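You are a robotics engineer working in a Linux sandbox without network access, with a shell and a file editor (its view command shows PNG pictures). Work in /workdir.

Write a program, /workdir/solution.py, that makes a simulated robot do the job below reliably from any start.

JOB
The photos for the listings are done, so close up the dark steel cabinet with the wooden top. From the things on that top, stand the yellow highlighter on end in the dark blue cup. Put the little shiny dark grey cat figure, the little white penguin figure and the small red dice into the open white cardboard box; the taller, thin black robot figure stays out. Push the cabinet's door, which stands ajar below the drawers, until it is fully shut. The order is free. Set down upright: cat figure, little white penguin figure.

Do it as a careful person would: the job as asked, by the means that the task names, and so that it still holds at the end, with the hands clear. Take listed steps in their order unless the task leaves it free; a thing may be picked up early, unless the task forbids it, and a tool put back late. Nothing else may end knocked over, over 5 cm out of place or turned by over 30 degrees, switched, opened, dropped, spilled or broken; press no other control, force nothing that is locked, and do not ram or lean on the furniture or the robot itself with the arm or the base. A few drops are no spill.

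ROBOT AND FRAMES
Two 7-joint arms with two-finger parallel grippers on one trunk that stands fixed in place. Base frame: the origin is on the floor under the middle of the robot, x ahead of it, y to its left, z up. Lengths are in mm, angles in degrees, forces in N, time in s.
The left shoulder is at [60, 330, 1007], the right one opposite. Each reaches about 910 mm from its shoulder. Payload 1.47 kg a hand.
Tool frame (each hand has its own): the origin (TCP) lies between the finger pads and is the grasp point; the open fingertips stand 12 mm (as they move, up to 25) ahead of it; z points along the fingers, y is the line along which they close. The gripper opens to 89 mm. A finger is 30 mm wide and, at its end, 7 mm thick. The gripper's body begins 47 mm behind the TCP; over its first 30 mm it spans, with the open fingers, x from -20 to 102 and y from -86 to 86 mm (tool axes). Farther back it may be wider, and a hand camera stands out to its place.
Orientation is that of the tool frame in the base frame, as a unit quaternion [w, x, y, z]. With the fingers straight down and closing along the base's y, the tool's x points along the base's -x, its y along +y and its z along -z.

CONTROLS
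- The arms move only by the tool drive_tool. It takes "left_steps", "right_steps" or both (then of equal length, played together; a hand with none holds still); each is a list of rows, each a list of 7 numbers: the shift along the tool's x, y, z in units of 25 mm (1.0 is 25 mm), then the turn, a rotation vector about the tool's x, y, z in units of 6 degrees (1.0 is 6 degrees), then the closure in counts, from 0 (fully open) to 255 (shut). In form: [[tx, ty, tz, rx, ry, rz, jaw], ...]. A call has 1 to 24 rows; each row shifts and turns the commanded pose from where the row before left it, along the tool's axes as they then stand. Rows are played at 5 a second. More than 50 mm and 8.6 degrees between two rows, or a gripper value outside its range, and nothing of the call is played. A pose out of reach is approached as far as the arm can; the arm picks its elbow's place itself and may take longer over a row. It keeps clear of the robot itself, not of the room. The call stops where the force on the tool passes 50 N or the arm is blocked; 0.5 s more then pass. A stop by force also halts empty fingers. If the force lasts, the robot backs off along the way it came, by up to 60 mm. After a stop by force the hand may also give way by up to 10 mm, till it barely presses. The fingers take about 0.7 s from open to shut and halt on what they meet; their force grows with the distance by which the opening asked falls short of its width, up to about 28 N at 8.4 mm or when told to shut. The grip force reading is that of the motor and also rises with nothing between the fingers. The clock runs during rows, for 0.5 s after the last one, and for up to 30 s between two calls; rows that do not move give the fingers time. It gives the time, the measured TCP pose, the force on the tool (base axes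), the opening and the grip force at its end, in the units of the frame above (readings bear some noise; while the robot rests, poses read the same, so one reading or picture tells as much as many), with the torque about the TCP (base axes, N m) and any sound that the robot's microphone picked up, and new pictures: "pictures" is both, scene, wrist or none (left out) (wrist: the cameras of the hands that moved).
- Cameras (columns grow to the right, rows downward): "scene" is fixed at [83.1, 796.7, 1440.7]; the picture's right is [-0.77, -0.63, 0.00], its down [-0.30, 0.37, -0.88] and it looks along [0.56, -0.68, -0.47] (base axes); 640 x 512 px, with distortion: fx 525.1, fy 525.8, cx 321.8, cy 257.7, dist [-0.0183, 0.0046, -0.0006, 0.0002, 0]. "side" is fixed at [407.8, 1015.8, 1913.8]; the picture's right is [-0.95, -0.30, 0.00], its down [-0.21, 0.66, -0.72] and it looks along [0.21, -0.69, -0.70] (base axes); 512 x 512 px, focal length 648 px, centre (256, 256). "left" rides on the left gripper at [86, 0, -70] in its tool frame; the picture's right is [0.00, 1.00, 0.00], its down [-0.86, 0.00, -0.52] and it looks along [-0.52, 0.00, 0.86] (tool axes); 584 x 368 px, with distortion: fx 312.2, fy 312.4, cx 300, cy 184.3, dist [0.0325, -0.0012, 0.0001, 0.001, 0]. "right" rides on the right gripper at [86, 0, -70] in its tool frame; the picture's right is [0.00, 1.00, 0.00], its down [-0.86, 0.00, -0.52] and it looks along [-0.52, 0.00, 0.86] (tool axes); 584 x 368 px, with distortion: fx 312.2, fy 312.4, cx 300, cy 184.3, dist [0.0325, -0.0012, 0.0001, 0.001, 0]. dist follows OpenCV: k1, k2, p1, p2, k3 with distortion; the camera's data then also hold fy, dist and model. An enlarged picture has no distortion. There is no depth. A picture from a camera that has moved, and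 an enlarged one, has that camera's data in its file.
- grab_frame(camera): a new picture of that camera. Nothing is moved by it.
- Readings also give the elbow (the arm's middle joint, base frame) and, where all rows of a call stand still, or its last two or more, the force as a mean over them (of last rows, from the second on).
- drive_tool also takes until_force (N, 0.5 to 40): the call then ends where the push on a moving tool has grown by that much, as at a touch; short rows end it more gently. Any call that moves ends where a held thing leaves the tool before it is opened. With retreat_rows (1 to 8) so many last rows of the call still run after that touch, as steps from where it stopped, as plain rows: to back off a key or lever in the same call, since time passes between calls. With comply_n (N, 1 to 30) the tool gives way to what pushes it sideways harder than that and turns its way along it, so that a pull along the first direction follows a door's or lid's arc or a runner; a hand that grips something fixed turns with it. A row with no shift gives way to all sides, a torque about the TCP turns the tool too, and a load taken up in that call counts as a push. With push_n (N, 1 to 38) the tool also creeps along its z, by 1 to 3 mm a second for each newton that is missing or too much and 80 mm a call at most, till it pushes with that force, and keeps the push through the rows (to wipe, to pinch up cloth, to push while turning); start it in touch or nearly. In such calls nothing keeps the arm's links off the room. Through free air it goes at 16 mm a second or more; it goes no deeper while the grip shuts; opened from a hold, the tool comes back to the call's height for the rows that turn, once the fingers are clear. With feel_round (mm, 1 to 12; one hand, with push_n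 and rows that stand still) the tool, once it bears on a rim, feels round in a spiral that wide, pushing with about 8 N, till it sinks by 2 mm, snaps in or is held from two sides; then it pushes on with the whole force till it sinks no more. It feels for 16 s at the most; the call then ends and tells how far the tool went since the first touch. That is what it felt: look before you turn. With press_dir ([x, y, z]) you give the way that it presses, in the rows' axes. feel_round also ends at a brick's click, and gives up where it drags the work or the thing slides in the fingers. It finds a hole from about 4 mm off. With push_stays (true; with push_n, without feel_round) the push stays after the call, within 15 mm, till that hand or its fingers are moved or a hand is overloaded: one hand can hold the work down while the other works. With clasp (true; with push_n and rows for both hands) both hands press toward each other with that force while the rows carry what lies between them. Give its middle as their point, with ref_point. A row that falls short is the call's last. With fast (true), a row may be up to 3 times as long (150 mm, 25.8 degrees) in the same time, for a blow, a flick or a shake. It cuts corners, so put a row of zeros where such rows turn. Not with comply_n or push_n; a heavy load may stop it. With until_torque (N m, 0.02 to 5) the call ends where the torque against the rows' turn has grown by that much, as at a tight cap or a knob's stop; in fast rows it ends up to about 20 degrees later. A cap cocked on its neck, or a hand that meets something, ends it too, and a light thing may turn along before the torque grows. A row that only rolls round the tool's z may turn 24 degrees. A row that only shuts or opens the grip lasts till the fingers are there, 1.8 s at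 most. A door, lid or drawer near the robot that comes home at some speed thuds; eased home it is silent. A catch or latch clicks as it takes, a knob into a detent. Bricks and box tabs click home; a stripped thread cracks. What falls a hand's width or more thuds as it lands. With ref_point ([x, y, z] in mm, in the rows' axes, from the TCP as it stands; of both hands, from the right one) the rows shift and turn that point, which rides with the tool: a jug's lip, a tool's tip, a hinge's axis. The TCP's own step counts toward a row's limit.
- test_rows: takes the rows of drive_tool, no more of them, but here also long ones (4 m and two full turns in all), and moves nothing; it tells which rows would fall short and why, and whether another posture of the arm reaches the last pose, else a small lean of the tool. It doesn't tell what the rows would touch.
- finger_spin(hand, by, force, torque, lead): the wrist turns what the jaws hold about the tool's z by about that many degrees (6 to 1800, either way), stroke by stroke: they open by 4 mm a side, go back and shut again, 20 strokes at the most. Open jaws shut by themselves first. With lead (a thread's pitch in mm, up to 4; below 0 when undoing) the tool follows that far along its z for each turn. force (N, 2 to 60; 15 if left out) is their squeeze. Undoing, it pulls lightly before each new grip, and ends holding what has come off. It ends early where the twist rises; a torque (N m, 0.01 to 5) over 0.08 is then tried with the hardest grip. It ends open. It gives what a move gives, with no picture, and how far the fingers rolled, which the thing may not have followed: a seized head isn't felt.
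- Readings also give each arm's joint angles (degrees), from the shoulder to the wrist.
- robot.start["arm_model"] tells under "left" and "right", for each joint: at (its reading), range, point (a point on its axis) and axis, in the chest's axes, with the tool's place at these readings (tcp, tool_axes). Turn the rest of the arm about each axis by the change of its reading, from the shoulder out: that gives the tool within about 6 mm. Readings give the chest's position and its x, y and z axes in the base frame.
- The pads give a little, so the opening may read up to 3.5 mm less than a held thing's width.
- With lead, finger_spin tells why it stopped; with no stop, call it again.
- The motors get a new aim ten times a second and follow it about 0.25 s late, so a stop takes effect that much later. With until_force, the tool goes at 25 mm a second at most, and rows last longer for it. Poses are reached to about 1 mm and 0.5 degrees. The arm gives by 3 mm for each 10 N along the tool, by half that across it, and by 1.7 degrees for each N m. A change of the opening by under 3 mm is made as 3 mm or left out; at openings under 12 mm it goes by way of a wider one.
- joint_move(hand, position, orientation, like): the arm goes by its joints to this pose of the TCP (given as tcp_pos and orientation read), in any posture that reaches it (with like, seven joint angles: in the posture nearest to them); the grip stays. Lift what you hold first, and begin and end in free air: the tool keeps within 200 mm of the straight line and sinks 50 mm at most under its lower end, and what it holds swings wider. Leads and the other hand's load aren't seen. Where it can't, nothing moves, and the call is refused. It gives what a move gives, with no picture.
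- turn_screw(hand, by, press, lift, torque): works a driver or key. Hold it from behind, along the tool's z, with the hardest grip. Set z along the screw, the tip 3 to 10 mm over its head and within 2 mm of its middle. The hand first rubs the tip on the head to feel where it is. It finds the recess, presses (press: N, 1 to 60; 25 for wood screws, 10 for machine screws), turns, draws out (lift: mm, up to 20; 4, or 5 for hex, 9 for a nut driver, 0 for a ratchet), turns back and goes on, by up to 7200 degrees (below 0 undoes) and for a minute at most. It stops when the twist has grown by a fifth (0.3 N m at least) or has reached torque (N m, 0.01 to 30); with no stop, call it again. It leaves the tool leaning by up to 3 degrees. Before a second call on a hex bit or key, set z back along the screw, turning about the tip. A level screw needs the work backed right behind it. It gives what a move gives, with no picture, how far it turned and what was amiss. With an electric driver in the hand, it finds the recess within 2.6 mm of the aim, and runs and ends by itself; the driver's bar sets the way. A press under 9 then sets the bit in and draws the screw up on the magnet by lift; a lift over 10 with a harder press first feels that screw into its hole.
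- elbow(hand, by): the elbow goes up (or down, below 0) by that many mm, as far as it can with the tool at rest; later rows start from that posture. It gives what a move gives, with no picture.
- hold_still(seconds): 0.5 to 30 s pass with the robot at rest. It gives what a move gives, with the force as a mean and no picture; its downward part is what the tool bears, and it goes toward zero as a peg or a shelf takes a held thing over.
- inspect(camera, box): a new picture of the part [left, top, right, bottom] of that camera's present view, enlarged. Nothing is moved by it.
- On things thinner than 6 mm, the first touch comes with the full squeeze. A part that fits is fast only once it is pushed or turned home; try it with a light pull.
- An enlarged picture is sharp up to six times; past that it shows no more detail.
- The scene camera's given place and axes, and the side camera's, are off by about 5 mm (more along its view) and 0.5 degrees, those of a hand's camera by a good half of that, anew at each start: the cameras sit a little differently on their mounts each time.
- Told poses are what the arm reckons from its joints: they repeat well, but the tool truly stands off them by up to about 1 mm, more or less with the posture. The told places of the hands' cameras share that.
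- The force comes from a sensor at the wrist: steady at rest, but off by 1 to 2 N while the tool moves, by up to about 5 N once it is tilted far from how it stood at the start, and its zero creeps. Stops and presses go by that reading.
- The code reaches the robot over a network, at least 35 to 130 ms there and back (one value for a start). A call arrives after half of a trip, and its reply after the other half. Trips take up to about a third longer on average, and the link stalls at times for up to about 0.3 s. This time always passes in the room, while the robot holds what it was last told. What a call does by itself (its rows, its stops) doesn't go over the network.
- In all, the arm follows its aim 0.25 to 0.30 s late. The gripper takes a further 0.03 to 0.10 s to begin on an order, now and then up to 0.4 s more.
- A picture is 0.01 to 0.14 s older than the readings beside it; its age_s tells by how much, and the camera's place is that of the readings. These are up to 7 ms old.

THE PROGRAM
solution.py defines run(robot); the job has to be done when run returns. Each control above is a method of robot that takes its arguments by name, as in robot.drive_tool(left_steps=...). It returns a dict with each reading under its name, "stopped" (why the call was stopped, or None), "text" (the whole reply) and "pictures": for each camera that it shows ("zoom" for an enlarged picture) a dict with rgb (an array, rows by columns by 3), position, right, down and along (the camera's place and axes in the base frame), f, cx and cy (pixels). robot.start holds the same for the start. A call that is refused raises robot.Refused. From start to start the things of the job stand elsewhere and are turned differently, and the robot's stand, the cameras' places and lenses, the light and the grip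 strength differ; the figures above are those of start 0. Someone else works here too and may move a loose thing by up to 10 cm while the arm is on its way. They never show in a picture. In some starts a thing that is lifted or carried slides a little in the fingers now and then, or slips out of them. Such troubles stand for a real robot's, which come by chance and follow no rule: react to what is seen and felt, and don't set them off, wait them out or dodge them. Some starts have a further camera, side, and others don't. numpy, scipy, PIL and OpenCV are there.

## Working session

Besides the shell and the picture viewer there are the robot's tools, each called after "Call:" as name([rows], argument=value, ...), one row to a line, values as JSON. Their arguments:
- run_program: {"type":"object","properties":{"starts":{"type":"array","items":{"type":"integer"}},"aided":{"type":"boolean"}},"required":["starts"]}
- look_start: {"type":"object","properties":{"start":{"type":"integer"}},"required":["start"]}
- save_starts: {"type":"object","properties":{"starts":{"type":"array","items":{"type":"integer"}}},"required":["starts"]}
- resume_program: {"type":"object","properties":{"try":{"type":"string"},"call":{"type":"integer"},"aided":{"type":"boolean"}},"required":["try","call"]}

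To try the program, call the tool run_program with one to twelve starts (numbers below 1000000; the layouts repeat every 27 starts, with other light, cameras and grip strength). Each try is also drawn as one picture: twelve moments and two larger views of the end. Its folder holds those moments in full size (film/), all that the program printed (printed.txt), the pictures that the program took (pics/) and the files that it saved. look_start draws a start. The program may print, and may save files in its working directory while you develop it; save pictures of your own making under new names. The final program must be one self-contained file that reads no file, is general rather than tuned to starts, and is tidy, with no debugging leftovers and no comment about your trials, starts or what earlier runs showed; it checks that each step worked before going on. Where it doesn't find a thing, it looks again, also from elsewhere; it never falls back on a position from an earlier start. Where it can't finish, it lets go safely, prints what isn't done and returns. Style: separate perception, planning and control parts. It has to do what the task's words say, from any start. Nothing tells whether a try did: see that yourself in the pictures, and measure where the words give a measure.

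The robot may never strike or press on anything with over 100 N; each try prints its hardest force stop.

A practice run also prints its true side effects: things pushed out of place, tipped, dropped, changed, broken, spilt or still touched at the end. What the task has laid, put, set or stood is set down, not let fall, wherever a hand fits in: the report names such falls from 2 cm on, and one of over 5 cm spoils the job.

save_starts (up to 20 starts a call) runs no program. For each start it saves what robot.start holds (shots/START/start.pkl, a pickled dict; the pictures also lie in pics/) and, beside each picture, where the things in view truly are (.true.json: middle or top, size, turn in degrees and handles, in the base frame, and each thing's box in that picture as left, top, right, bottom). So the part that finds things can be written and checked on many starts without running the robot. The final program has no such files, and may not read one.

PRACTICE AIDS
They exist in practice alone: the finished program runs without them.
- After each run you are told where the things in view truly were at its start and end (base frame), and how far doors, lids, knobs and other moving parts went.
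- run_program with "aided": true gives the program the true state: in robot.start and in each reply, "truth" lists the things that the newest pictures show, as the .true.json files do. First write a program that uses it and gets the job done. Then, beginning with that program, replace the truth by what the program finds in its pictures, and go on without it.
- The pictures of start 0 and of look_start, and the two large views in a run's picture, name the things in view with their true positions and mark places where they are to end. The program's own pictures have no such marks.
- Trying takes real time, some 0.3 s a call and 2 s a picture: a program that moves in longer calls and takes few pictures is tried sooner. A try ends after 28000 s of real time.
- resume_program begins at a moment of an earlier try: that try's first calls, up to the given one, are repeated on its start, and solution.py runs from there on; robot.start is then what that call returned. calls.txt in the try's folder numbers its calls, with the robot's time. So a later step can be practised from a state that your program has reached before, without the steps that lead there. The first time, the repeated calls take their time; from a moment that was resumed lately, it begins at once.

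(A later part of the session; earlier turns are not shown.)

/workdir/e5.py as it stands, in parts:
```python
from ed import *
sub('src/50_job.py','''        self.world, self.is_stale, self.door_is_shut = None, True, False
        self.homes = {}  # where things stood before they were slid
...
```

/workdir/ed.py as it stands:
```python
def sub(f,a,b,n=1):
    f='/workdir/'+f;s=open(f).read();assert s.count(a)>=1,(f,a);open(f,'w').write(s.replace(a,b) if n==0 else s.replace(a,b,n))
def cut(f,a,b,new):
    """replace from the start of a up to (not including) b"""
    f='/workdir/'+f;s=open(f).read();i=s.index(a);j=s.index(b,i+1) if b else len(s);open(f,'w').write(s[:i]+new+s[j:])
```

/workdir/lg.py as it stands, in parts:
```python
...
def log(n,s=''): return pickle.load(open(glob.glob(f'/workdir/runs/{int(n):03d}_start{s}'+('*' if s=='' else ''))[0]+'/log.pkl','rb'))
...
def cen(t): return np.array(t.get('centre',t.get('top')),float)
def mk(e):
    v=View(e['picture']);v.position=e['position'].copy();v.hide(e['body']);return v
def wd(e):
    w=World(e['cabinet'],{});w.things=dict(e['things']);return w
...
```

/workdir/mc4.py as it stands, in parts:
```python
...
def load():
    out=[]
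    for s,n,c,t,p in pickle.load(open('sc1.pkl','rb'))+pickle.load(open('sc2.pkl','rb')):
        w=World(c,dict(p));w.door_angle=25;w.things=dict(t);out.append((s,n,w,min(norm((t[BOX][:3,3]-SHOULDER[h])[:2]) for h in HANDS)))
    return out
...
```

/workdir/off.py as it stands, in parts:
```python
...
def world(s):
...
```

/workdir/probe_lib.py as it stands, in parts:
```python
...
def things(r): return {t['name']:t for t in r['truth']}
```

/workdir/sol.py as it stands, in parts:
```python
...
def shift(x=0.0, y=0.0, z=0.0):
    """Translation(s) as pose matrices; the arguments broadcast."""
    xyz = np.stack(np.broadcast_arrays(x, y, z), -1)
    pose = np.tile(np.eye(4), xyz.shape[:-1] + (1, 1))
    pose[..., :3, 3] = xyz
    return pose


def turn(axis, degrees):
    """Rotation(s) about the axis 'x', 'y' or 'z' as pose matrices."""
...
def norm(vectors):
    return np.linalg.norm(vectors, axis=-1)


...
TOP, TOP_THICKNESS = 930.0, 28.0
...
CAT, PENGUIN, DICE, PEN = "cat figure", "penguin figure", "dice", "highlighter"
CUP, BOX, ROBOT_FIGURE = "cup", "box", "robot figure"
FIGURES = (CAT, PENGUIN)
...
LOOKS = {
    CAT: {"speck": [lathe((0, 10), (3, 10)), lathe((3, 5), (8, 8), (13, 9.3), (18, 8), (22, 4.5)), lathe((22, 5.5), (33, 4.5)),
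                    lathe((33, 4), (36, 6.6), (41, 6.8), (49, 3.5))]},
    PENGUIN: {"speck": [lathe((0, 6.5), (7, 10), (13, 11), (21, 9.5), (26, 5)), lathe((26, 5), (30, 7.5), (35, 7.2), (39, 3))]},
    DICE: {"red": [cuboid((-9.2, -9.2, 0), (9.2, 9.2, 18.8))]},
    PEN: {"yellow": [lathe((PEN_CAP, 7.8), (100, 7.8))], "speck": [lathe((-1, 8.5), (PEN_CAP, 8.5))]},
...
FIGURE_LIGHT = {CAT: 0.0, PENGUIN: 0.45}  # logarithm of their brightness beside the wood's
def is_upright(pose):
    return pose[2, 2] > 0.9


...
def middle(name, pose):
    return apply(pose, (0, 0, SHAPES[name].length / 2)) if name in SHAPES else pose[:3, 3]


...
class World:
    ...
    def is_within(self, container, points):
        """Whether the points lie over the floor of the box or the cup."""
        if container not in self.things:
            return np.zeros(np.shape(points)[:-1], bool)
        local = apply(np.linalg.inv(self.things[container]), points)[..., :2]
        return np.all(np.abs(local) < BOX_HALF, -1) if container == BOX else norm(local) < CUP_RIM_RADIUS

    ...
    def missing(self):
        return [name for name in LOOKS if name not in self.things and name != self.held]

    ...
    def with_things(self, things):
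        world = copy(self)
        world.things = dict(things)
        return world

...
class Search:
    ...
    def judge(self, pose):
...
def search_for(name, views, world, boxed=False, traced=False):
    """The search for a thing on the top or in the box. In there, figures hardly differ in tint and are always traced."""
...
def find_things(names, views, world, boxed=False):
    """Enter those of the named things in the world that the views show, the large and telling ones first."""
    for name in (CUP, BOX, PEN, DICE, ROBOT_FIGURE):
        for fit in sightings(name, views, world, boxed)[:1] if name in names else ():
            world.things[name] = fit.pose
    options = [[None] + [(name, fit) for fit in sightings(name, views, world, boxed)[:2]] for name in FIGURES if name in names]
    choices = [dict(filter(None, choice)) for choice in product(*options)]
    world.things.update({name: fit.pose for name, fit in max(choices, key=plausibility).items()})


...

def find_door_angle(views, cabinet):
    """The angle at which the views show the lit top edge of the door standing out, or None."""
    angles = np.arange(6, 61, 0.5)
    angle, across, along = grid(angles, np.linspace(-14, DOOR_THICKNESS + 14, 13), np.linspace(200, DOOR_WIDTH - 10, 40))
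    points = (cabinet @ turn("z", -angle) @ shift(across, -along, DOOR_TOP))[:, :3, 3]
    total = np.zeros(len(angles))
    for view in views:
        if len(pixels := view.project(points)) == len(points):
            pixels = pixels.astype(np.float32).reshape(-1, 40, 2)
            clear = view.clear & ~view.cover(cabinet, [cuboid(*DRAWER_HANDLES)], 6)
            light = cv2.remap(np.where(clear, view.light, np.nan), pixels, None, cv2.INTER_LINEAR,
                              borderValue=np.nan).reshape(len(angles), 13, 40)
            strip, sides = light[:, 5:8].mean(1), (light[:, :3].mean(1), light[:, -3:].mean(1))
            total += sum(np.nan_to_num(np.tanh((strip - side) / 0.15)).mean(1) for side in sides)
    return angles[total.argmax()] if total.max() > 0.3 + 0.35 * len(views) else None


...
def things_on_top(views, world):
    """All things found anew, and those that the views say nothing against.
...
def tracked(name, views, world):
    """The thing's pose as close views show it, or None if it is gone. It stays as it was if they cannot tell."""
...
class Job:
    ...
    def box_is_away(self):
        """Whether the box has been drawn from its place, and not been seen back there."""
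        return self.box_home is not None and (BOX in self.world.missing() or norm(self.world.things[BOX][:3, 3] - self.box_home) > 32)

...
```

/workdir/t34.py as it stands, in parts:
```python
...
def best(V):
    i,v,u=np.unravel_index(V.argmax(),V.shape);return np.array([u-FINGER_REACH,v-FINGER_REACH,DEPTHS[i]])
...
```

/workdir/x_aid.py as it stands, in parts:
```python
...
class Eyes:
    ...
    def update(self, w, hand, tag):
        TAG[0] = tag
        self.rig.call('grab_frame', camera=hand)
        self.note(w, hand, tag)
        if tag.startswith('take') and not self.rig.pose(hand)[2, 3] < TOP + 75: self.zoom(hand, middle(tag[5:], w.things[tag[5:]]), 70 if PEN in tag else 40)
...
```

```bash
cd /workdir && cat > e90.py <<'EOF'
from ed import *
cut('src/26_finding.py','    choices = [dict(filter(None, choice))','def find_door_angle','''    choices = sorted((dict(filter(None, choice)) for choice in product(*options)), key=lambda fits: -plausibility(fits, boxed))
    for poses in ({name: fit.pose for name, fit in fits.items()} for fits in choices):
        if len(poses) < 2 or are_distinct(poses, views, world, boxed):
            return world.things.update(poses)


def plausibility(fits, boxed):
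    """How well some fits, by the figures' names, are borne out. In the shade of the box, brightness tells nothing."""
    return sum(fit.match if boxed else np.log(fit.score / 5) - ((fit.light - FIGURE_LIGHT[name]) / 0.4) ** 2
               for name, fit in fits.items())


def are_distinct(poses, views, world, boxed):
    """Whether each of the figures is borne out by pixels of its own."""
    together = world.with_things({**world.things, **poses})
    return all(search_for(name, views, together, boxed).judge(pose).filled > 0.35 for name, pose in poses.items())


''')
sub('src/50_job.py','''        return self.box_home is not None and (BOX in self.world.missing() or norm(self.world.things[BOX][:3, 3] - self.box_home) > 32)''',
'''        if self.box_home is None:
            return False
        return BOX in self.world.missing() or bool(norm(self.world.things[BOX][:3, 3] - self.box_home) > 32)''')
EOF
python3 e90.py && python3 build.py lib && grep -n '\] \* ' sol.py
cat > t66.py <<'EOF'
from lg import *
import sys,sol
# in-box figures found anew from each logged pair of views, by the real find_things
seen=[];bad=n=0
for d in [d for n in ('021','022','024') for d in sorted(glob.glob(f'runs/{n}_*'))][int(sys.argv[1])::2]:
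    L=pickle.load(open(d+'/log.pkl','rb'));V=L['views'];last=None
    for a,b in zip(V,V[1:]):
        if not(a['tag']==b['tag']=='look_into_box') or a is last or BOX not in b['things']: continue
        last=b;w=wd(b);T=b['truth'];fig={n:(cen(T[n]),T[n].get('tilt',0)) for n in FIGURES if n in T and w.is_within(BOX,cen(T[n]))}
        if not fig: continue
        key=(d,tuple(np.round(np.concatenate([c for c,_ in fig.values()])/6)))
        if key in seen: continue
        seen.append(key)
        for m in FIGURES: w.things.pop(m,None)
        vs=[mk(a),mk(b)];bx=tracked(BOX,vs,w)
        if bx is None: continue
        w.things[BOX]=bx
        if DICE in T and w.is_within(BOX,cen(T[DICE])): w.things[DICE]=shift(*cen(T[DICE])[:2],TOP+3)@turn('z',T[DICE]['yaw'])
        find_things(FIGURES,vs,w,True);best={m:w.things[m] for m in FIGURES if m in w.things}
        ok=set(best)==set(fig) and all(norm((middle(m,p)-fig[m][0])[:2])<9 and is_upright(p)==(fig[m][1]<30) for m,p in best.items())
        n+=1;bad+=not ok
        if not ok: print(d,b['call'],{m[:3]:int(t) for m,(c,t) in fig.items()},[f"{m[:3]}{'' if is_upright(p) else '/L'}@{min(fig,key=lambda k:norm((middle(m,p)-fig[k][0])[:2]))[:3]}{min(norm((middle(m,p)-c)[:2]) for c,_ in fig.values()):.0f}" for m,p in best.items()],flush=True)
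print(bad,'bad of',n)
EOF
export OMP_NUM_THREADS=1; (python3 t66.py 0 > o0.txt 2>&1 & python3 t66.py 1 > o1.txt 2>&1; wait); cat o0.txt o1.txt
```

```text
162:                    for side in (BOX_RIM[BOX_RIM[:, axis] * sign > 0] for axis, sign in product((0, 1), (1, -1)))]},
416:        return local[:, :2] / local[:, 2:] * self.focus + self.centre
427:        radii = self.focus[0] * (spheres[:, 3] + 1) * norm(spheres[:, :3] - self.position) / depth ** 2
489:        return sum(float((evidence[window] * mask).sum()) for _, evidence, window, mask in self.outlines(pose))
500:            inside = evidence[window] * mask
557:            total += (evidence[window] * mask).sum(), (weights * maps["edges"][window][seen]).sum(), weights[:, ::2].sum()
570:    search = Search({"wood": [np.r_[SURFACE, FRONT_EDGE]]}, [(view, {"wood": view.tints["wood"] * view.clear}) for view in views])
603:        maps = {tint: tints[tint] * ground for tint in LOOKS[name]}
856:        damping = (1e-5 + 0.02 * norm(error) ** 2)[:, None, None] * np.eye(6)
882:    q[twisted, :3] = q[twisted, :3] * (1, -1, 1) + (np.pi, 0, np.pi)
1102:    q, ok = solve_postures(hand, targets, start + fractions[:, None] * (goal - start))
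1109:    q = start + along[:, None] * (goal - start)
1110:    q[:, 1:6] += folded[:, None] * (PARKED[hand] - q)[:, 1:6]
1261:    return 74 * (UP - 0.3 * tools[:, :3, 2] * (1, 1, 0))
1266:    axis = things[:, :3, 2] * np.sign(things[:, 2:3, 2])
1283:        pinched = pose[:3, 3] + grips.height[grip, None] * pose[:3, 2]
1500:    return turn("z", first_heading + np.arange(0, 360, 15))[:, None, :3, 0] * np.array(lengths)[:, None]
1544:    strokes = travels[direction, length] + frames[:, :3, 0] * (stand_off - 10)[:, None]
1572:    for other in dict.fromkeys([name] + [DICE] * ({name, DICE} <= set(world.contents(BOX))) + [BOX] * may_haul):
1651:    aim = CAMERA_PLACE + distance * scale[:, None] * turn("y", raised - CAMERA_TILT)[:3, 2]
1686:            self.postures[hand] = np.radians(READING_ZERO + READING_SIGN[hand] * self.readings[f"{hand}_joint angles"])
1740:        return self.play(hand, rows + [np.zeros(6)] * ("until_force" not in options), **options)
1770:                                    like=(READING_SIGN[hand] * (np.degrees(q) - READING_ZERO)).tolist())["stopped"]
2123:        return left + ["the box is not back in its place"] * self.box_is_away() + ["the door is not shut"] * (not self.door_is_shut)
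runs/021_start81 219 {'cat': 0} ['pen@cat3']
1 bad of 23
0 bad of 23
```

```bash
cd /workdir && cat off.py | head -60; ls; cat x_dev.py
```

```text
import os,dev,time,sys
from sol import *
np.set_printoptions(precision=1,suppress=True,linewidth=170)
NAMES={CAT:'little cat figure',PENGUIN:'little penguin figure',DICE:'dice',PEN:'highlighter',CUP:'pen cup',BOX:'open white box'}
WIDTH={CAT:15,PENGUIN:16,DICE:19,PEN:16}
def world(s):
    p,R,a=dev.frame(s);th=dev.truth(s);d=dev.load(s)
    w=World(shift(*p)@turn('z',a),{});w.door_angle=25
    for n,k in NAMES.items():
        t=th.get(k) or th.get({'pen cup':'brush cup','open white box':'open box'}[k]) or dict(top=[260,640,0],yaw=0);c=t.get('centre',t.get('top'))
        w.things[n]=lying_pose(n,c[0],c[1],t['yaw']+180) if n==PEN else shift(c[0],c[1],TOP)@turn('z',t['yaw'])
    w.things[ROBOT_FIGURE]=w.cabinet@shift(291,330,TOP)
    for h in HANDS: w.postures[h]=np.radians(READING_ZERO+READING_SIGN[h]*np.array(d[h+'_joint angles']))
    return w
def tilt(T): return f"{np.degrees(np.arccos(-T[2,2]))*np.sign(T[2,0]+1e-9):.0f}"
def play(w,todo,out):
    todo=list(todo);ok=True
    for it in range(10):
        if not todo: break
        n=todo[0];m=plan_move(w,n)
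        if m is None: m=plan_fetch(w,n);out+=['F']*bool(m)
        if m is None:
            u=plan_slide(w,n)
            if u: out+=['N',f"{u.name[:3]} {u.hand[0]} t{tilt(u.way[1])} by {u.travel[:2].round()}"];w=w.slid(u.name,u.travel);continue
        if m is None: out.append(n[:3]+' NONE');todo.pop(0);ok=False;continue
        w=w.with_idle_arm_parked(m.hand);w=w.with_things({k:v for k,v in w.things.items() if k!=n})
        low=n==PENGUIN and apply(m.grip,(0,0,15))[2]<22
        p=plan_puts(w,m,(24 if low else WIDTH[n])+9,[] if m.rest is None else [m.rest])
        if not len(p.cost): out.append(n[:3]+' NOPUT');todo.pop(0);ok=False;continue
        drop=p.thing[0][2,3]-TOP-3
        out.append(f"{n[:3]} {m.hand[0]}{'' if m.rest is None else '*'} {m.cost:.1f} t{tilt(m.takes.way[0,0])},{tilt(p.way[0,0])}"+(f' d{drop:.0f}' if n==DICE and drop>1 else ''))
        w.things[n]=p.thing[0]
        if m.rest is None: todo.pop(0)
    return w,ok and not todo
ORD={'a':[PEN,DICE,PENGUIN,CAT],'b':[PEN,PENGUIN,CAT,DICE],'c':[PEN,CAT,PENGUIN,DICE]}[os.getenv('ORD','a')]
if __name__=='__main__':
  for s in [int(a) for a in sys.argv[1:]] or range(27):
    out=[];t=time.time();w=world(s);play(w,ORD,out)
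    print(s,f"B{norm(w.things[BOX][:3,3]-SHOULDER['left']):.0f}",' | '.join(out),f'{time.time()-t:.0f}s',flush=True)
a.txt
a0.txt
a1.txt
b.txt
build.py
dev.py
e1.py
e2.py
e3.py
e4.py
e5.py
e90.py
ed.py
fv016.pkl
fv017.pkl
kin0.py
lg.py
mc.py
mc2.py
mc3.py
mc4.py
mc5.py
mont.py
o0.txt
o1.txt
off.py
off_a.txt
off_b.txt
pics
probe_lib.py
pt.py
r0.pkl
r1.pkl
runs
sc1.pkl
sc2.pkl
shots
sol.py
solution.py
src
src_v1
src_v2
start0
t1.py
t10.py
t11.py
t12.py
t13.py
t14.py
t15.py
t16.py
t17.py
t18.py
t19.py
t2.py
t20.py
t21.py
t22.py
t23.py
t24.py
t25.py
t26.py
t27.py
t28.py
t29.py
t3.py
t30.py
t31.py
t32.py
t33.py
t34.py
t35.py
t36.py
t37.py
t38.py
t39.py
t4.py
t40.py
t41.py
t42.py
t43.py
t44.py
t45.py
t46.py
t47.py
t48.py
t49.py
t5.py
t50.py
t51.py
t52.py
t53.py
t54.py
t55.py
t56.py
t57.py
t58.py
t6.py
t60.py
t61.py
t62.py
t63.py
t64.py
t65.py
t66.py
t7.py
t8.py
t9.py
tab.py
v
v.png
v63.png
vw.py
x_aid.py
x_boxdrop.py
x_dev.py
x_probe.py
x_slip.py


# ---------------- dev logging
import pickle as _pk, time as _tm, traceback as _tb
np.set_printoptions(precision=1, suppress=True, linewidth=170)
LOG, VIEWS, TAG, JOB, TRUTH = [], [], [''], [None], {}
TN = {'little cat figure': CAT, 'little penguin figure': PENGUIN, 'dice': DICE, 'highlighter': PEN, 'pen cup': CUP, 'brush cup': CUP, 'open white box': BOX, 'open box': BOX}
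def say(*a):
    with open('notes.txt', 'a') as f: print(f"{JOB[0].rig.readings['clock']:.0f}", *a, file=f)
_call = Rig.call
def _logged(self, control, **a):
    r = _call(self, control, **a)
    for t in r.get('truth') or ():
        if t['name'] in TN: TRUTH[TN[t['name']]] = t
    LOG.append(dict(control=control, args=a, tag=TAG[-1], reply={k: v for k, v in {**self.readings, **r}.items() if k not in ('pictures', 'arm_model')}))
    if r.get('stopped') and 'as much as was asked' not in r['stopped']: say('STOP', len(LOG), r['stopped'][:70])
    if r.get('heard') and 'click' not in r['heard']: say('HEARD', r['heard'])
    return r
Rig.call = _logged
_view = Eyes.view
def _viewed(self, camera, picture=None):
    if len(VIEWS) > MOST_VIEWS: raise RuntimeError('too many pictures')
    picture = picture or self.rig.picture(camera)
    v = _view(self, camera, picture); w = JOB[0].world
    VIEWS.append(dict(camera=camera, picture=picture, position=v.position, body=self.rig.body(), tag=TAG[-1], call=len(LOG), truth=dict(TRUTH),
                      cabinet=w and w.cabinet, things=w and dict(w.things), tool=self.rig.pose(camera) if camera in HANDS else None))
    return v
Eyes.view = _viewed
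def _errs(w, names):
    out = ''
    for n in names:
        if n not in w.things: out += f' {n[:3]}:MISSING'; continue
        p = w.things[n]; out += f" {n[:3]}{'' if is_upright(p) else '/L'}"
        if n in TRUTH:
            t = TRUTH[n]; out += f"{np.round(middle(n, p) - t.get('centre', t.get('top')))[:2].astype(int).tolist()}".replace(' ', '')
            if n in FIGURES and (t.get('tilt', 0) > 30) == is_upright(p): out += f"!TILT{t['tilt']}"
        else: out += str(np.round(middle(n, p)[:2]).astype(int).tolist()).replace(' ', '')
    return out
def _wrap(method, describe):
    inner = getattr(Job, method)
    def outer(self, *a, **k):
        JOB[0] = self; TAG.append(method); n0 = len(LOG)
        try: r = inner(self, *a, **k)
        except Setback as e:
            say(f'#{n0}', method, 'X', str(e)[:110]); raise
        finally: TAG.pop()
        say(f'#{n0}', method, describe(self, r, *a)); return r
    setattr(Job, method, outer)
_wrap('find_furniture', lambda j, r: f"{j.world.cabinet[:2, 3]} {heading(j.world.cabinet[:3, 0]):.1f} door {j.world.door_angle}")
_wrap('survey', lambda j, r, *a: _errs(j.world, LOOKS))
_wrap('examine', lambda j, r, n: _errs(j.world, [n]))
_wrap('look_into_box', lambda j, r, h: _errs(j.world, [BOX] + j.world.contents(BOX)) + f" missing {j.world.missing()}")
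_wrap('look_into_cup', lambda j, r, h: _errs(j.world, [CUP, PEN]))
_wrap('find_container', lambda j, r, h, c: _errs(j.world, [c]))
_wrap('pick', lambda j, r, m: f"{m.name[:4]} {m.hand[0]} cost {m.cost:.1f} w{j.rig.opening(m.hand)} h{np.linalg.norm(m.grip[:3,3]):.0f} rest {m.rest is not None}")
_wrap('set_down', lambda j, r, m, rests: _errs(j.world, [m.name]) + f" tilt {TRUTH.get(m.name, {}).get('tilt')}")
_wrap('look_at_door', lambda j, r: r)
_wrap('slide', lambda j, r, u: f'{u.name} {u.hand} by {u.travel[:2]}')
_wrap('push_door', lambda j, r: r)
_touch = Rig.touch
def _touched(self, hand, pose, **k):
    r = _touch(self, hand, pose, **k); say(f"   touch {r} dz{(self.pose(hand) - pose)[2, 3]:.1f} w{self.opening(hand)}"); return r
Rig.touch = _touched
STATE, MOST_VIEWS = {}, 125
def _restore(self):
    JOB[0] = self
    self.world = World(np.array(STATE['cabinet']), self.rig.postures); self.world.door_angle = 25.0
    self.world.things = {k: np.array(v) for k, v in STATE['things'].items()}
    for h in HANDS: self.rig.closure[h] = int(np.interp(self.rig.opening(h), (0, 18.7, 54.1, 88.9), (255, 200, 100, 0)))
_run = run
def run(robot):
    if STATE:
        real = robot
        class R:
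            Refused = real.Refused
            start = {**real.start, 'pictures': {'scene': None, 'left': None, 'right': None}}
            def __getattr__(self, k): return getattr(real, k)
        robot = R(); Job.find_furniture = _restore
    try:
        _run(robot)
    except Exception:
        print(_tb.format_exc()[-900:])
    _pk.dump(dict(start={k: v for k, v in robot.start.items() if k != 'pictures'}, log=LOG, views=VIEWS), open('log.pkl', 'wb'))
```

```bash
cd /workdir && cat > t67.py <<'EOF'
from lg import *
import sys,time
# first survey of each logged run, replayed
for d in [d for n in ('017','018','022','024') for d in sorted(glob.glob(f'runs/{n}_*'))][int(sys.argv[1])::2]:
    L=pickle.load(open(d+'/log.pkl','rb'));V=L['views']
    i=[k for k,e in enumerate(V) if e['tag']=='survey'][0];S=[]
    while V[i]['tag']=='survey': S.append(V[i]);i+=1
    w=wd(V[i]);T=V[i]['truth'];w.things={}
    t=time.time();th=things_on_top([mk(e) for e in S],w)
    print(d[5:],len(S),' '.join(f"{n[:3]}{'' if is_upright(th[n]) else '/L'}:{norm((middle(n,th[n])-cen(T[n]))[:2]):.0f}" if n in th and n in T else f"{n[:3]}:{'?' if n in th else 'MISS'}" for n in LOOKS),f'{time.time()-t:.0f}s',flush=True)
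EOF
export OMP_NUM_THREADS=1; (python3 t67.py 0 > o0.txt 2>&1 & python3 t67.py 1 > o1.txt 2>&1; wait); cat o0.txt o1.txt
```

```text
017_start58 3 cat:3 pen:4 dic:2 hig/L:0 rob:? cup:2 box:3 2s
017_start61 3 cat:2 pen:5 dic:3 hig/L:6 rob:? cup:2 box:3 2s
017_start64 3 cat:2 pen:1 dic:1 hig/L:4 rob:? cup:2 box:1 2s
017_start68 3 cat:3 pen:2 dic:5 hig/L:2 rob:? cup:1 box:2 1s
018_start69 3 cat:1 pen:3 dic:1 hig/L:4 rob:? cup:1 box:1 2s
018_start74 3 cat:4 pen:1 dic:2 hig/L:1 rob:? cup:1 box:2 3s
018_start77 3 cat:5 pen:MISS dic:3 hig/L:2 rob:? cup:3 box:2 3s
018_start80 3 cat:5 pen:3 dic:3 hig/L:5 rob:? cup:1 box:2 2s
022_start110 3 cat:5 pen:3 dic:1 hig/L:3 rob:? cup:1 box:2 2s
022_start114 3 cat:4 pen:2 dic:3 hig/L:1 rob:? cup:3 box:5 2s
022_start117 3 cat:2 pen:1 dic:0 hig/L:2 rob:? cup:1 box:1 3s
022_start123 3 cat:2 pen:2 dic:2 hig/L:2 rob:? cup:2 box:2 1s
022_start127 3 cat:5 pen:6 dic:4 hig/L:4 rob:? cup:3 box:8 1s
024_start136 3 cat:0 pen:5 dic:1 hig/L:2 rob:? cup:1 box:0 2s
024_start149 3 cat:5 pen:2 dic:1 hig/L:3 rob:? cup:1 box:2 1s
017_start59 3 cat:4 pen/L:6 dic:2 hig/L:1 rob:? cup:1 box:2 3s
017_start63 3 cat:1 pen:2 dic:1 hig/L:1 rob:? cup:1 box:2 2s
017_start66 3 cat:5 pen:6 dic:3 hig/L:8 rob:? cup:2 box:3 2s
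017_start69 3 cat:1 pen:1 dic:1 hig/L:2 rob:? cup:0 box:1 2s
018_start72 3 cat:1 pen:1 dic:0 hig/L:1 rob:? cup:1 box:2 2s
018_start76 3 cat:1 pen:5 dic:3 hig/L:4 rob:? cup:2 box:3 1s
018_start79 3 cat:2 pen:1 dic:0 hig/L:2 rob:? cup:2 box:2 2s
022_start108 3 cat:1 pen:5 dic:3 hig/L:2 rob:? cup:1 box:5 2s
022_start111 3 cat:6 pen:5 dic:5 hig/L:6 rob:? cup:4 box:3 2s
022_start116 3 cat:2 pen:1 dic:1 hig/L:2 rob:? cup:1 box:1 2s
022_start119 3 cat:5 pen:2 dic:3 hig/L:2 rob:? cup:2 box:1 2s
022_start124 3 cat:3 pen:2 dic:2 hig/L:3 rob:? cup:1 box:1 2s
024_start135 3 cat:4 pen:2 dic:1 hig/L:2 rob:? cup:2 box:2 2s
024_start142 3 cat:4 pen:2 dic:3 hig/L:3 rob:? cup:1 box:3 2s
024_start156 3 cat:4 pen:2 dic:1 hig/L:2 rob:? cup:1 box:2 3s
```

```bash
cd /workdir && cat src/30_planning.py src/32_paths.py
```

```text
# ======================================================================================
# PLANNING
# ======================================================================================

# ---- Kinematics, for whole batches of postures at once.

def link_frames(hand, q):
    """Axes and origin (x, y, z, o) of each link for postures q of shape (n, 7)."""
    x, y, z = (np.tile(axis, (len(q), 1)) for axis in np.eye(3))
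    origin, frames = np.tile(SHOULDER[hand], (len(q), 1)), []
    cosines, sines = np.cos(q.T)[..., None], np.sin(q.T)[..., None]
    for (twist, length, offset), c, s in zip(CHAIN, cosines, sines):
        if twist:
            y, z = twist * z, -twist * y
        origin = origin + length * x + offset * z
        x, y = c * x + s * y, c * y - s * x
        frames.append((x, y, z, origin))
    return np.array(frames).transpose(2, 0, 3, 1)


def tool_poses(frames):
    poses = np.tile(np.eye(4), (len(frames), 1, 1))
    poses[:, :3] = frames[:, 6]
    return moved(poses, FLANGE_TO_TCP * poses[:, :3, 2])


def tool_at(hand, q):
    return tool_poses(link_frames(hand, q[None]))[0]


def arm_centres(hand, frames):
    """Centres (3, n, m) of the links' spheres."""
    owner, spheres = ARMS[hand]
    return np.einsum("nmij,mj->inm", frames[:, owner], np.c_[spheres[:, :3], np.ones(len(owner))]).astype(np.float32)


def arm_spheres(hand, q, gripper):
    """The spheres of an arm in one posture, with those given in its tool's frame."""
    centres = arm_centres(hand, link_frames(hand, q[None]))[:, 0].T
    return np.r_[np.c_[centres, ARMS[hand][1][:, 3]], placed(tool_at(hand, q), gripper)]


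def solve_postures(hand, targets, q, rounds=30):
    """Least joint motion from q to the target poses, as the arm's own controller does it.

    Returns the postures and which of them reach their target inside the joint limits.
    """
    q, lever = q.copy(), 250.0
    todo, reached = np.arange(len(q)), np.zeros(len(q), bool)
    for _ in range(rounds):
        frames = link_frames(hand, q[todo])
        poses = tool_poses(frames)
        twist = Rotation.from_matrix(targets[todo, :3, :3] @ poses[:, :3, :3].transpose(0, 2, 1)).as_rotvec()
        error = np.c_[(targets[todo, :3, 3] - poses[:, :3, 3]) / lever, twist]
        reached[todo] = norm(error) < 5e-4
        keep = ~reached[todo]
        todo, frames, poses, error = todo[keep], frames[keep], poses[keep], error[keep]
        if not len(todo):
            break
        axes, arms = frames[..., 2], (poses[:, None, :3, 3] - frames[..., 3]) / lever
        columns = np.concatenate([np.cross(axes, arms), axes], -1)
        damping = (1e-5 + 0.02 * norm(error) ** 2)[:, None, None] * np.eye(6)
        step = (columns @ np.linalg.solve(columns.transpose(0, 2, 1) @ columns + damping, error[..., None]))[..., 0]
        q[todo] += step / np.maximum(1, np.abs(step).max(1, keepdims=True) / 0.4)
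        q[todo, 3] = np.minimum(q[todo, 3], JOINT_HIGH[3] + 0.05)
    return q, reached & within_limits(q)


def within_limits(q):
    return np.all((q > JOINT_LOW) & (q < JOINT_HIGH), -1)


def wrapped(angles):
    return (angles + np.pi) % (2 * np.pi) - np.pi


def fresh_postures(hand, targets, swivel):
    """Elbow-up postures for the targets, the elbow swung sideways by about `swivel` degrees."""
    wrist = targets[:, :3, 3] - 247 * targets[:, :3, 2] - SHOULDER[hand]
    q = np.tile(np.radians([0, 0, swivel, 70, 0, 50, 0.0]), (len(targets), 1))
    q[:, 0] = np.arctan2(wrist[:, 1], wrist[:, 0]) - 0.8 * np.radians(swivel)
    q[:, 1] = np.radians(15) - np.arctan2(wrist[:, 2] - 100, norm(wrist[:, :2]))
    poses = tool_poses(link_frames(hand, q))
    relative = poses[:, :3, :3].transpose(0, 2, 1) @ targets[:, :3, :3]
    q[:, 6] = np.arctan2(relative[:, 1, 0] - relative[:, 0, 1], relative[:, 0, 0] + relative[:, 1, 1])
    q, _ = solve_postures(hand, targets, q)
    twisted = np.cos(q[:, 2]) < -0.2
    q[twisted, :3] = q[twisted, :3] * (1, -1, 1) + (np.pi, 0, np.pi)
    return solve_postures(hand, targets, wrapped(q), 1)


def wrist_distance(hand, targets):
    """Least distance of the wrist from the shoulder at these tool poses."""
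    hub = targets[:, :3, 3] - 247 * targets[:, :3, 2] - SHOULDER[hand]
    along = np.sum(hub * targets[:, :3, 2], 1)
    return np.hypot(along, np.sqrt(np.maximum(norm(hub) ** 2 - along ** 2, 0)) - 76)


def blend(start, end, fractions):
    """Poses on the straight way from start to end."""
    fractions = np.asarray(fractions)[:, None]
    twist = Rotation.from_matrix(start[:3, :3].T @ end[:3, :3]).as_rotvec()
    poses = shift(*(start[:3, 3] + fractions * (end[:3, 3] - start[:3, 3])).T)
    poses[:, :3, :3] = start[:3, :3] @ Rotation.from_rotvec(fractions * twist).as_matrix()
    return poses


def pose_gap(a, b):
    """Distance and angle (degrees) between two poses."""
    return norm(a[:3, 3] - b[:3, 3]), np.degrees(Rotation.from_matrix(a[:3, :3].T @ b[:3, :3]).magnitude())


# ---- Obstacles: functions that give the distance of points (3, ...) from them.

def in_frame(frame, points):
    """Coordinates of points in an upright frame."""
    (c, s), (ox, oy, oz) = frame[:2, 0].tolist(), frame[:3, 3].tolist()
    x, y = points[0] - ox, points[1] - oy
    return c * x + s * y, c * y - s * x, points[2] - oz


def block(frame, low, high):
    def distance(points):
        return np.sqrt(sum(np.maximum(np.abs(v - (a + b) / 2) - (b - a) / 2, 0) ** 2
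                           for v, a, b in zip(in_frame(frame, points), low, high)))
    return distance


def box_walls(frame):
    def distance(points):
        x, y, z = in_frame(frame, points)
        x, y = np.abs(x) - (BOX_HALF[0] - BOX_WALL / 2), np.abs(y) - (BOX_HALF[1] - BOX_WALL / 2)
        aside = np.hypot(np.maximum(x, 0), np.maximum(y, 0)) - np.minimum(np.maximum(x, y), 0)
        return np.hypot(np.maximum(aside - BOX_WALL / 2, 0), np.maximum(z - BOX_HEIGHT, 0))
    return distance


def cup_wall(frame):
    def distance(points):
        x, y, z = in_frame(frame, points)
        radius = CUP_FOOT_RADIUS + (CUP_RIM_RADIUS - CUP_FOOT_RADIUS) * np.minimum(z / CUP_HEIGHT, 1) - CUP_WALL / 2
        return np.hypot(np.maximum(np.abs(np.hypot(x, y) - radius) - CUP_WALL / 2, 0), np.maximum(z - CUP_HEIGHT, 0))
    return distance


def balls(spheres):
    spheres = spheres.tolist()

    def distance(points):
        nearest = np.inf
        for x, y, z, r in spheres:
            nearest = np.minimum(nearest, np.sqrt((points[0] - x) ** 2 + (points[1] - y) ** 2 + (points[2] - z) ** 2) - r)
        return nearest
    return distance


def door_blocks(cabinet, angle):
    frame = cabinet @ turn("z", -angle)
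    return [block(frame, (0, -DOOR_WIDTH, DOOR_BOTTOM), (DOOR_THICKNESS, 0, DOOR_TOP)),
            block(frame, (-40, -600, 310), (0, -570, 480))]


def carried(poses, spheres):
    """Centres (3, n, m) of spheres that ride with each of the poses."""
    centres = poses[:, :3, :3].astype(np.float32) @ spheres[:, :3].T.astype(np.float32)
    return (centres + poses[:, :3, 3:].astype(np.float32)).transpose(1, 0, 2)


def least_gap(obstacles, centres, radii):
    gap = np.full(centres.shape[1], 1e3)
    for obstacle in obstacles:
        gap = np.minimum(gap, (obstacle(centres) - radii.astype(np.float32)).min(1))
    return gap


def gripper_gap(poses, opening, obstacles, enough=14.0):
    """Clearance of the gripper, exact where it is under `enough`."""
    hull, fine = hull_spheres(opening), gripper_spheres(opening)
    centres, gap = carried(poses, hull), np.full(len(poses), enough)
    for obstacle in obstacles:
        near = np.flatnonzero((least_gap([obstacle], centres, hull[:, 3]) < gap) & (gap > 0))
        for part in np.array_split(near, len(near) // 1000 + 1):
            gap[part] = np.minimum(gap[part], least_gap([obstacle], carried(poses[part], fine), fine[:, 3]))
    return gap


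def shortfall(value, wanted, least):
    """Cost that grows from 0 at `wanted` to 1 at `least`, and is infinite beyond it."""
    lack = np.maximum((wanted - value) / (wanted - least), 0)
    return np.where(lack > 1, np.inf, lack ** 2)


class Space:
    """The room as one arm has to mind it."""

    def __init__(self, world, hand, without=(), door=True):
        self.hand, self.cabinet = hand, world.cabinet
        other = other_hand(hand)
        self.partner = balls(arm_spheres(other, world.postures[other], hull_spheres(FULL_OPENING)) + (0, 0, 0, 20))
        self.stand = [block(np.eye(4), *corners) for corners in STAND]
        self.carcass = block(world.cabinet, *CARCASS)
        self.obstacles = [block(world.cabinet, *corners) for corners in FIXTURES]
        cord = np.concatenate([beads((*a, TOP + 4), (*b, TOP + 4), 7, 25) for a, b in zip(CORD, CORD[1:])])
        self.obstacles.append(balls(placed(world.cabinet, cord)))
        if door:
            self.obstacles += door_blocks(world.cabinet, world.door_angle)
        if not {BOX, CUP} <= set(world.things):
            self.obstacles.append(block(world.cabinet, *UNSEEN_CLUTTER))
        things = {name: pose for name, pose in world.things.items() if name not in without}
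        self.containers = [walls(things[name]) for name, walls in ((BOX, box_walls), (CUP, cup_wall)) if name in things]
        self.obstacles += self.containers
        self.obstacles += [balls(placed(pose, SHAPES[name].spheres)) for name, pose in things.items() if name in SHAPES]

    def arm_gap(self, q):
        """Clearance of the arm from the room, the other arm and itself."""
        frames, (owner, spheres) = link_frames(self.hand, q), ARMS[self.hand]
        centres, radii, hull = arm_centres(self.hand, frames), spheres[:, 3], hull_spheres(60)
        hand = carried(tool_poses(frames), hull)
        free = owner > 0
        gap = least_gap(self.obstacles + self.stand + [self.carcass, self.partner], centres[..., free], radii[free])
        gap = np.minimum(gap, least_gap(self.stand + [self.partner], hand, hull[:, 3]))
        for inner, outer, outer_radii, slack in ((owner < 3, hand, hull[:, 3], 0),
                                                 (owner < 2, centres[..., owner > 3], radii[owner > 3], 5),
                                                 (owner == 4, hand[..., :-3], hull[:-3, 3], 10)):
            apart = np.sqrt(np.sum((centres[..., inner, None] - outer[:, :, None]) ** 2, 0))
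            gap = np.minimum(gap, (apart - radii[inner, None] - outer_radii).min((1, 2)) + slack)
        return gap

    def travel_gap(self, q, opening, load=None):
        """Clearance of the whole arm, with what it holds (spheres in the tool's frame)."""
        poses, obstacles = tool_poses(link_frames(self.hand, q)), self.obstacles + [self.carcass]
        gap = np.minimum(self.arm_gap(q), gripper_gap(poses, opening, obstacles, 30.0))
        if load is not None:
            centres = carried(poses, load)
            gap = np.minimum(gap, least_gap(obstacles + [self.partner], centres, load[:, 3]))
        return gap

    def postures(self, *stages):
        """Postures that follow each row of tool poses through the stages. Returns cost, first and last posture."""
        count = len(stages[0])
        cost, first, last = np.full(count, np.inf), np.zeros((count, 7)), np.zeros((count, 7))
        for swivel in (0, 35, -35, 70, -70):
            todo = np.flatnonzero(cost > 0.3 + abs(swivel) / 100)
            if not len(todo):
                break
            start, ok = fresh_postures(self.hand, stages[0][todo], swivel)
            todo, start = todo[ok], start[ok]
            q, worst = start, np.zeros(len(todo))
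            for stage in stages if len(todo) else ():
                q, ok = solve_postures(self.hand, stage[todo], q, 12)
                margin = np.degrees(np.minimum(q - JOINT_LOW, JOINT_HIGH - q)[:, [0, 1, 2, 4, 5, 6]].min(1))
                here = 2 * shortfall(self.arm_gap(q), 35, 10) + shortfall(margin, 20, 3)
                worst = np.maximum(worst, np.where(ok, here, np.inf))
            worst += abs(swivel) / 200
            better = worst < cost[todo]
            cost[todo[better]], first[todo[better]], last[todo[better]] = worst[better], start[better], q[better]
        return cost, first, last


# ---- Free paths in joint space.

JOINT_SWEEP = np.array([700, 700, 500, 500, 250, 280, 110.0])  # mm that a radian of each joint may move the hand


def between(a, b, step=12.0):
    return np.linspace(a, b, int(norm((b - a) * JOINT_SWEEP) / step) + 2)


def free_path(space, start, goal, opening, load=None):
    """Postures whose straight connections lead from start to goal with room to spare, or None.

    A load is kept low over the top, so that it would not fall far.
    """
    ends = np.array([start, goal])
    end_gaps = space.travel_gap(ends, opening, load)
    end_spots = apply(np.linalg.inv(space.cabinet), tool_poses(link_frames(space.hand, ends))[:, :3, 3])

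    def is_free(q, room, headroom):
        from_ends = norm((q[:, None] - ends) * JOINT_SWEEP)
        needed = np.minimum(room, (np.minimum(end_gaps, room) - 1.5 + 0.04 * from_ends).min(1))
        free = space.travel_gap(q, opening, load) > needed
        if load is not None:
            spots = apply(np.linalg.inv(space.cabinet), tool_poses(link_frames(space.hand, q))[:, :3, 3])
            free &= (spots[:, 0] > min(end_spots[:, 0].min() - 8, 50)) & (spots[:, 2] < end_spots[:, 2].max() + headroom)
        return free

    random = np.random.default_rng(0)
    for room, headroom in ((22, 60), (14, 120), (9, 300)):
        def leg_is_free(a, b):
            q = between(a, b)
            return is_free(q[::6], room, headroom).all() and is_free(q, room, headroom).all()

        if leg_is_free(start, goal):
            return [start, goal]
        stops = np.concatenate([raised_postures(space.hand, start, goal), tucked_postures(space.hand, start, goal),
                                scattered_postures(random, start, goal)])
        stops = stops[is_free(stops, room + 4, headroom)]
        path = shortest_route(np.r_[ends, stops], leg_is_free)
        if path is not None:
            return straightened(path, leg_is_free)
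    return None


def raised_postures(hand, start, goal):
    """Stops above and around the straight way of the tool."""
    fractions, dx, dy, dz = grid(np.linspace(0, 1, 5), (-60, 0, 60), (-60, 0, 60), (0, 45, 110))
    targets = moved(blend(tool_at(hand, start), tool_at(hand, goal), fractions), np.c_[dx, dy, dz])
    q, ok = solve_postures(hand, targets, start + fractions[:, None] * (goal - start))
    return q[ok]


def tucked_postures(hand, start, goal):
    """Stops with the arm partly or wholly folded up over its shoulder."""
    along, folded, swung = grid(np.linspace(0, 1, 9), np.linspace(0, 1, 6), np.radians([-20, 0, 20]))
    q = start + along[:, None] * (goal - start)
    q[:, 1:6] += folded[:, None] * (PARKED[hand] - q)[:, 1:6]
    q[:, 0] += swung
    return q[within_limits(q)]


def scattered_postures(random, start, goal, count=500):
    spread = random.uniform(0.05, 0.7, (count, 1)) * random.normal(size=(count, 7))
    q = start + random.uniform(0, 1, (count, 1)) * (goal - start) + spread
    return q[within_limits(q)]


def shortest_route(stops, leg_is_free, most_checks=250):
    """Shortest way from stop 0 to stop 1; legs are only checked once they lie on it."""
    length = norm((stops[:, None] - stops) * JOINT_SWEEP)
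    cost, checked = length + length ** 2 / 150 + 20, set()
    while len(checked) < most_checks:
        _, before = dijkstra(np.where(np.isfinite(cost), cost, 0), indices=0, return_predecessors=True)
        if before[1] < 0:
            return None
        route = [1]
        while route[0]:
            route.insert(0, before[route[0]])
        for leg in zip(route, route[1:]):
            if leg not in checked:
                checked.add(leg)
                if not leg_is_free(*stops[list(leg)]):
                    cost[leg] = cost[leg[::-1]] = np.inf
                    break
        else:
            return list(stops[route])
    return None


def straightened(path, leg_is_free):
    """The path without the stops that it does not need."""
    kept = [0]
    while kept[-1] < len(path) - 1:
        kept.append(next(i for i in range(len(path) - 1, 0, -1) if i == kept[-1] + 1 or leg_is_free(path[kept[-1]], path[i])))
    return [path[i] for i in kept]
```

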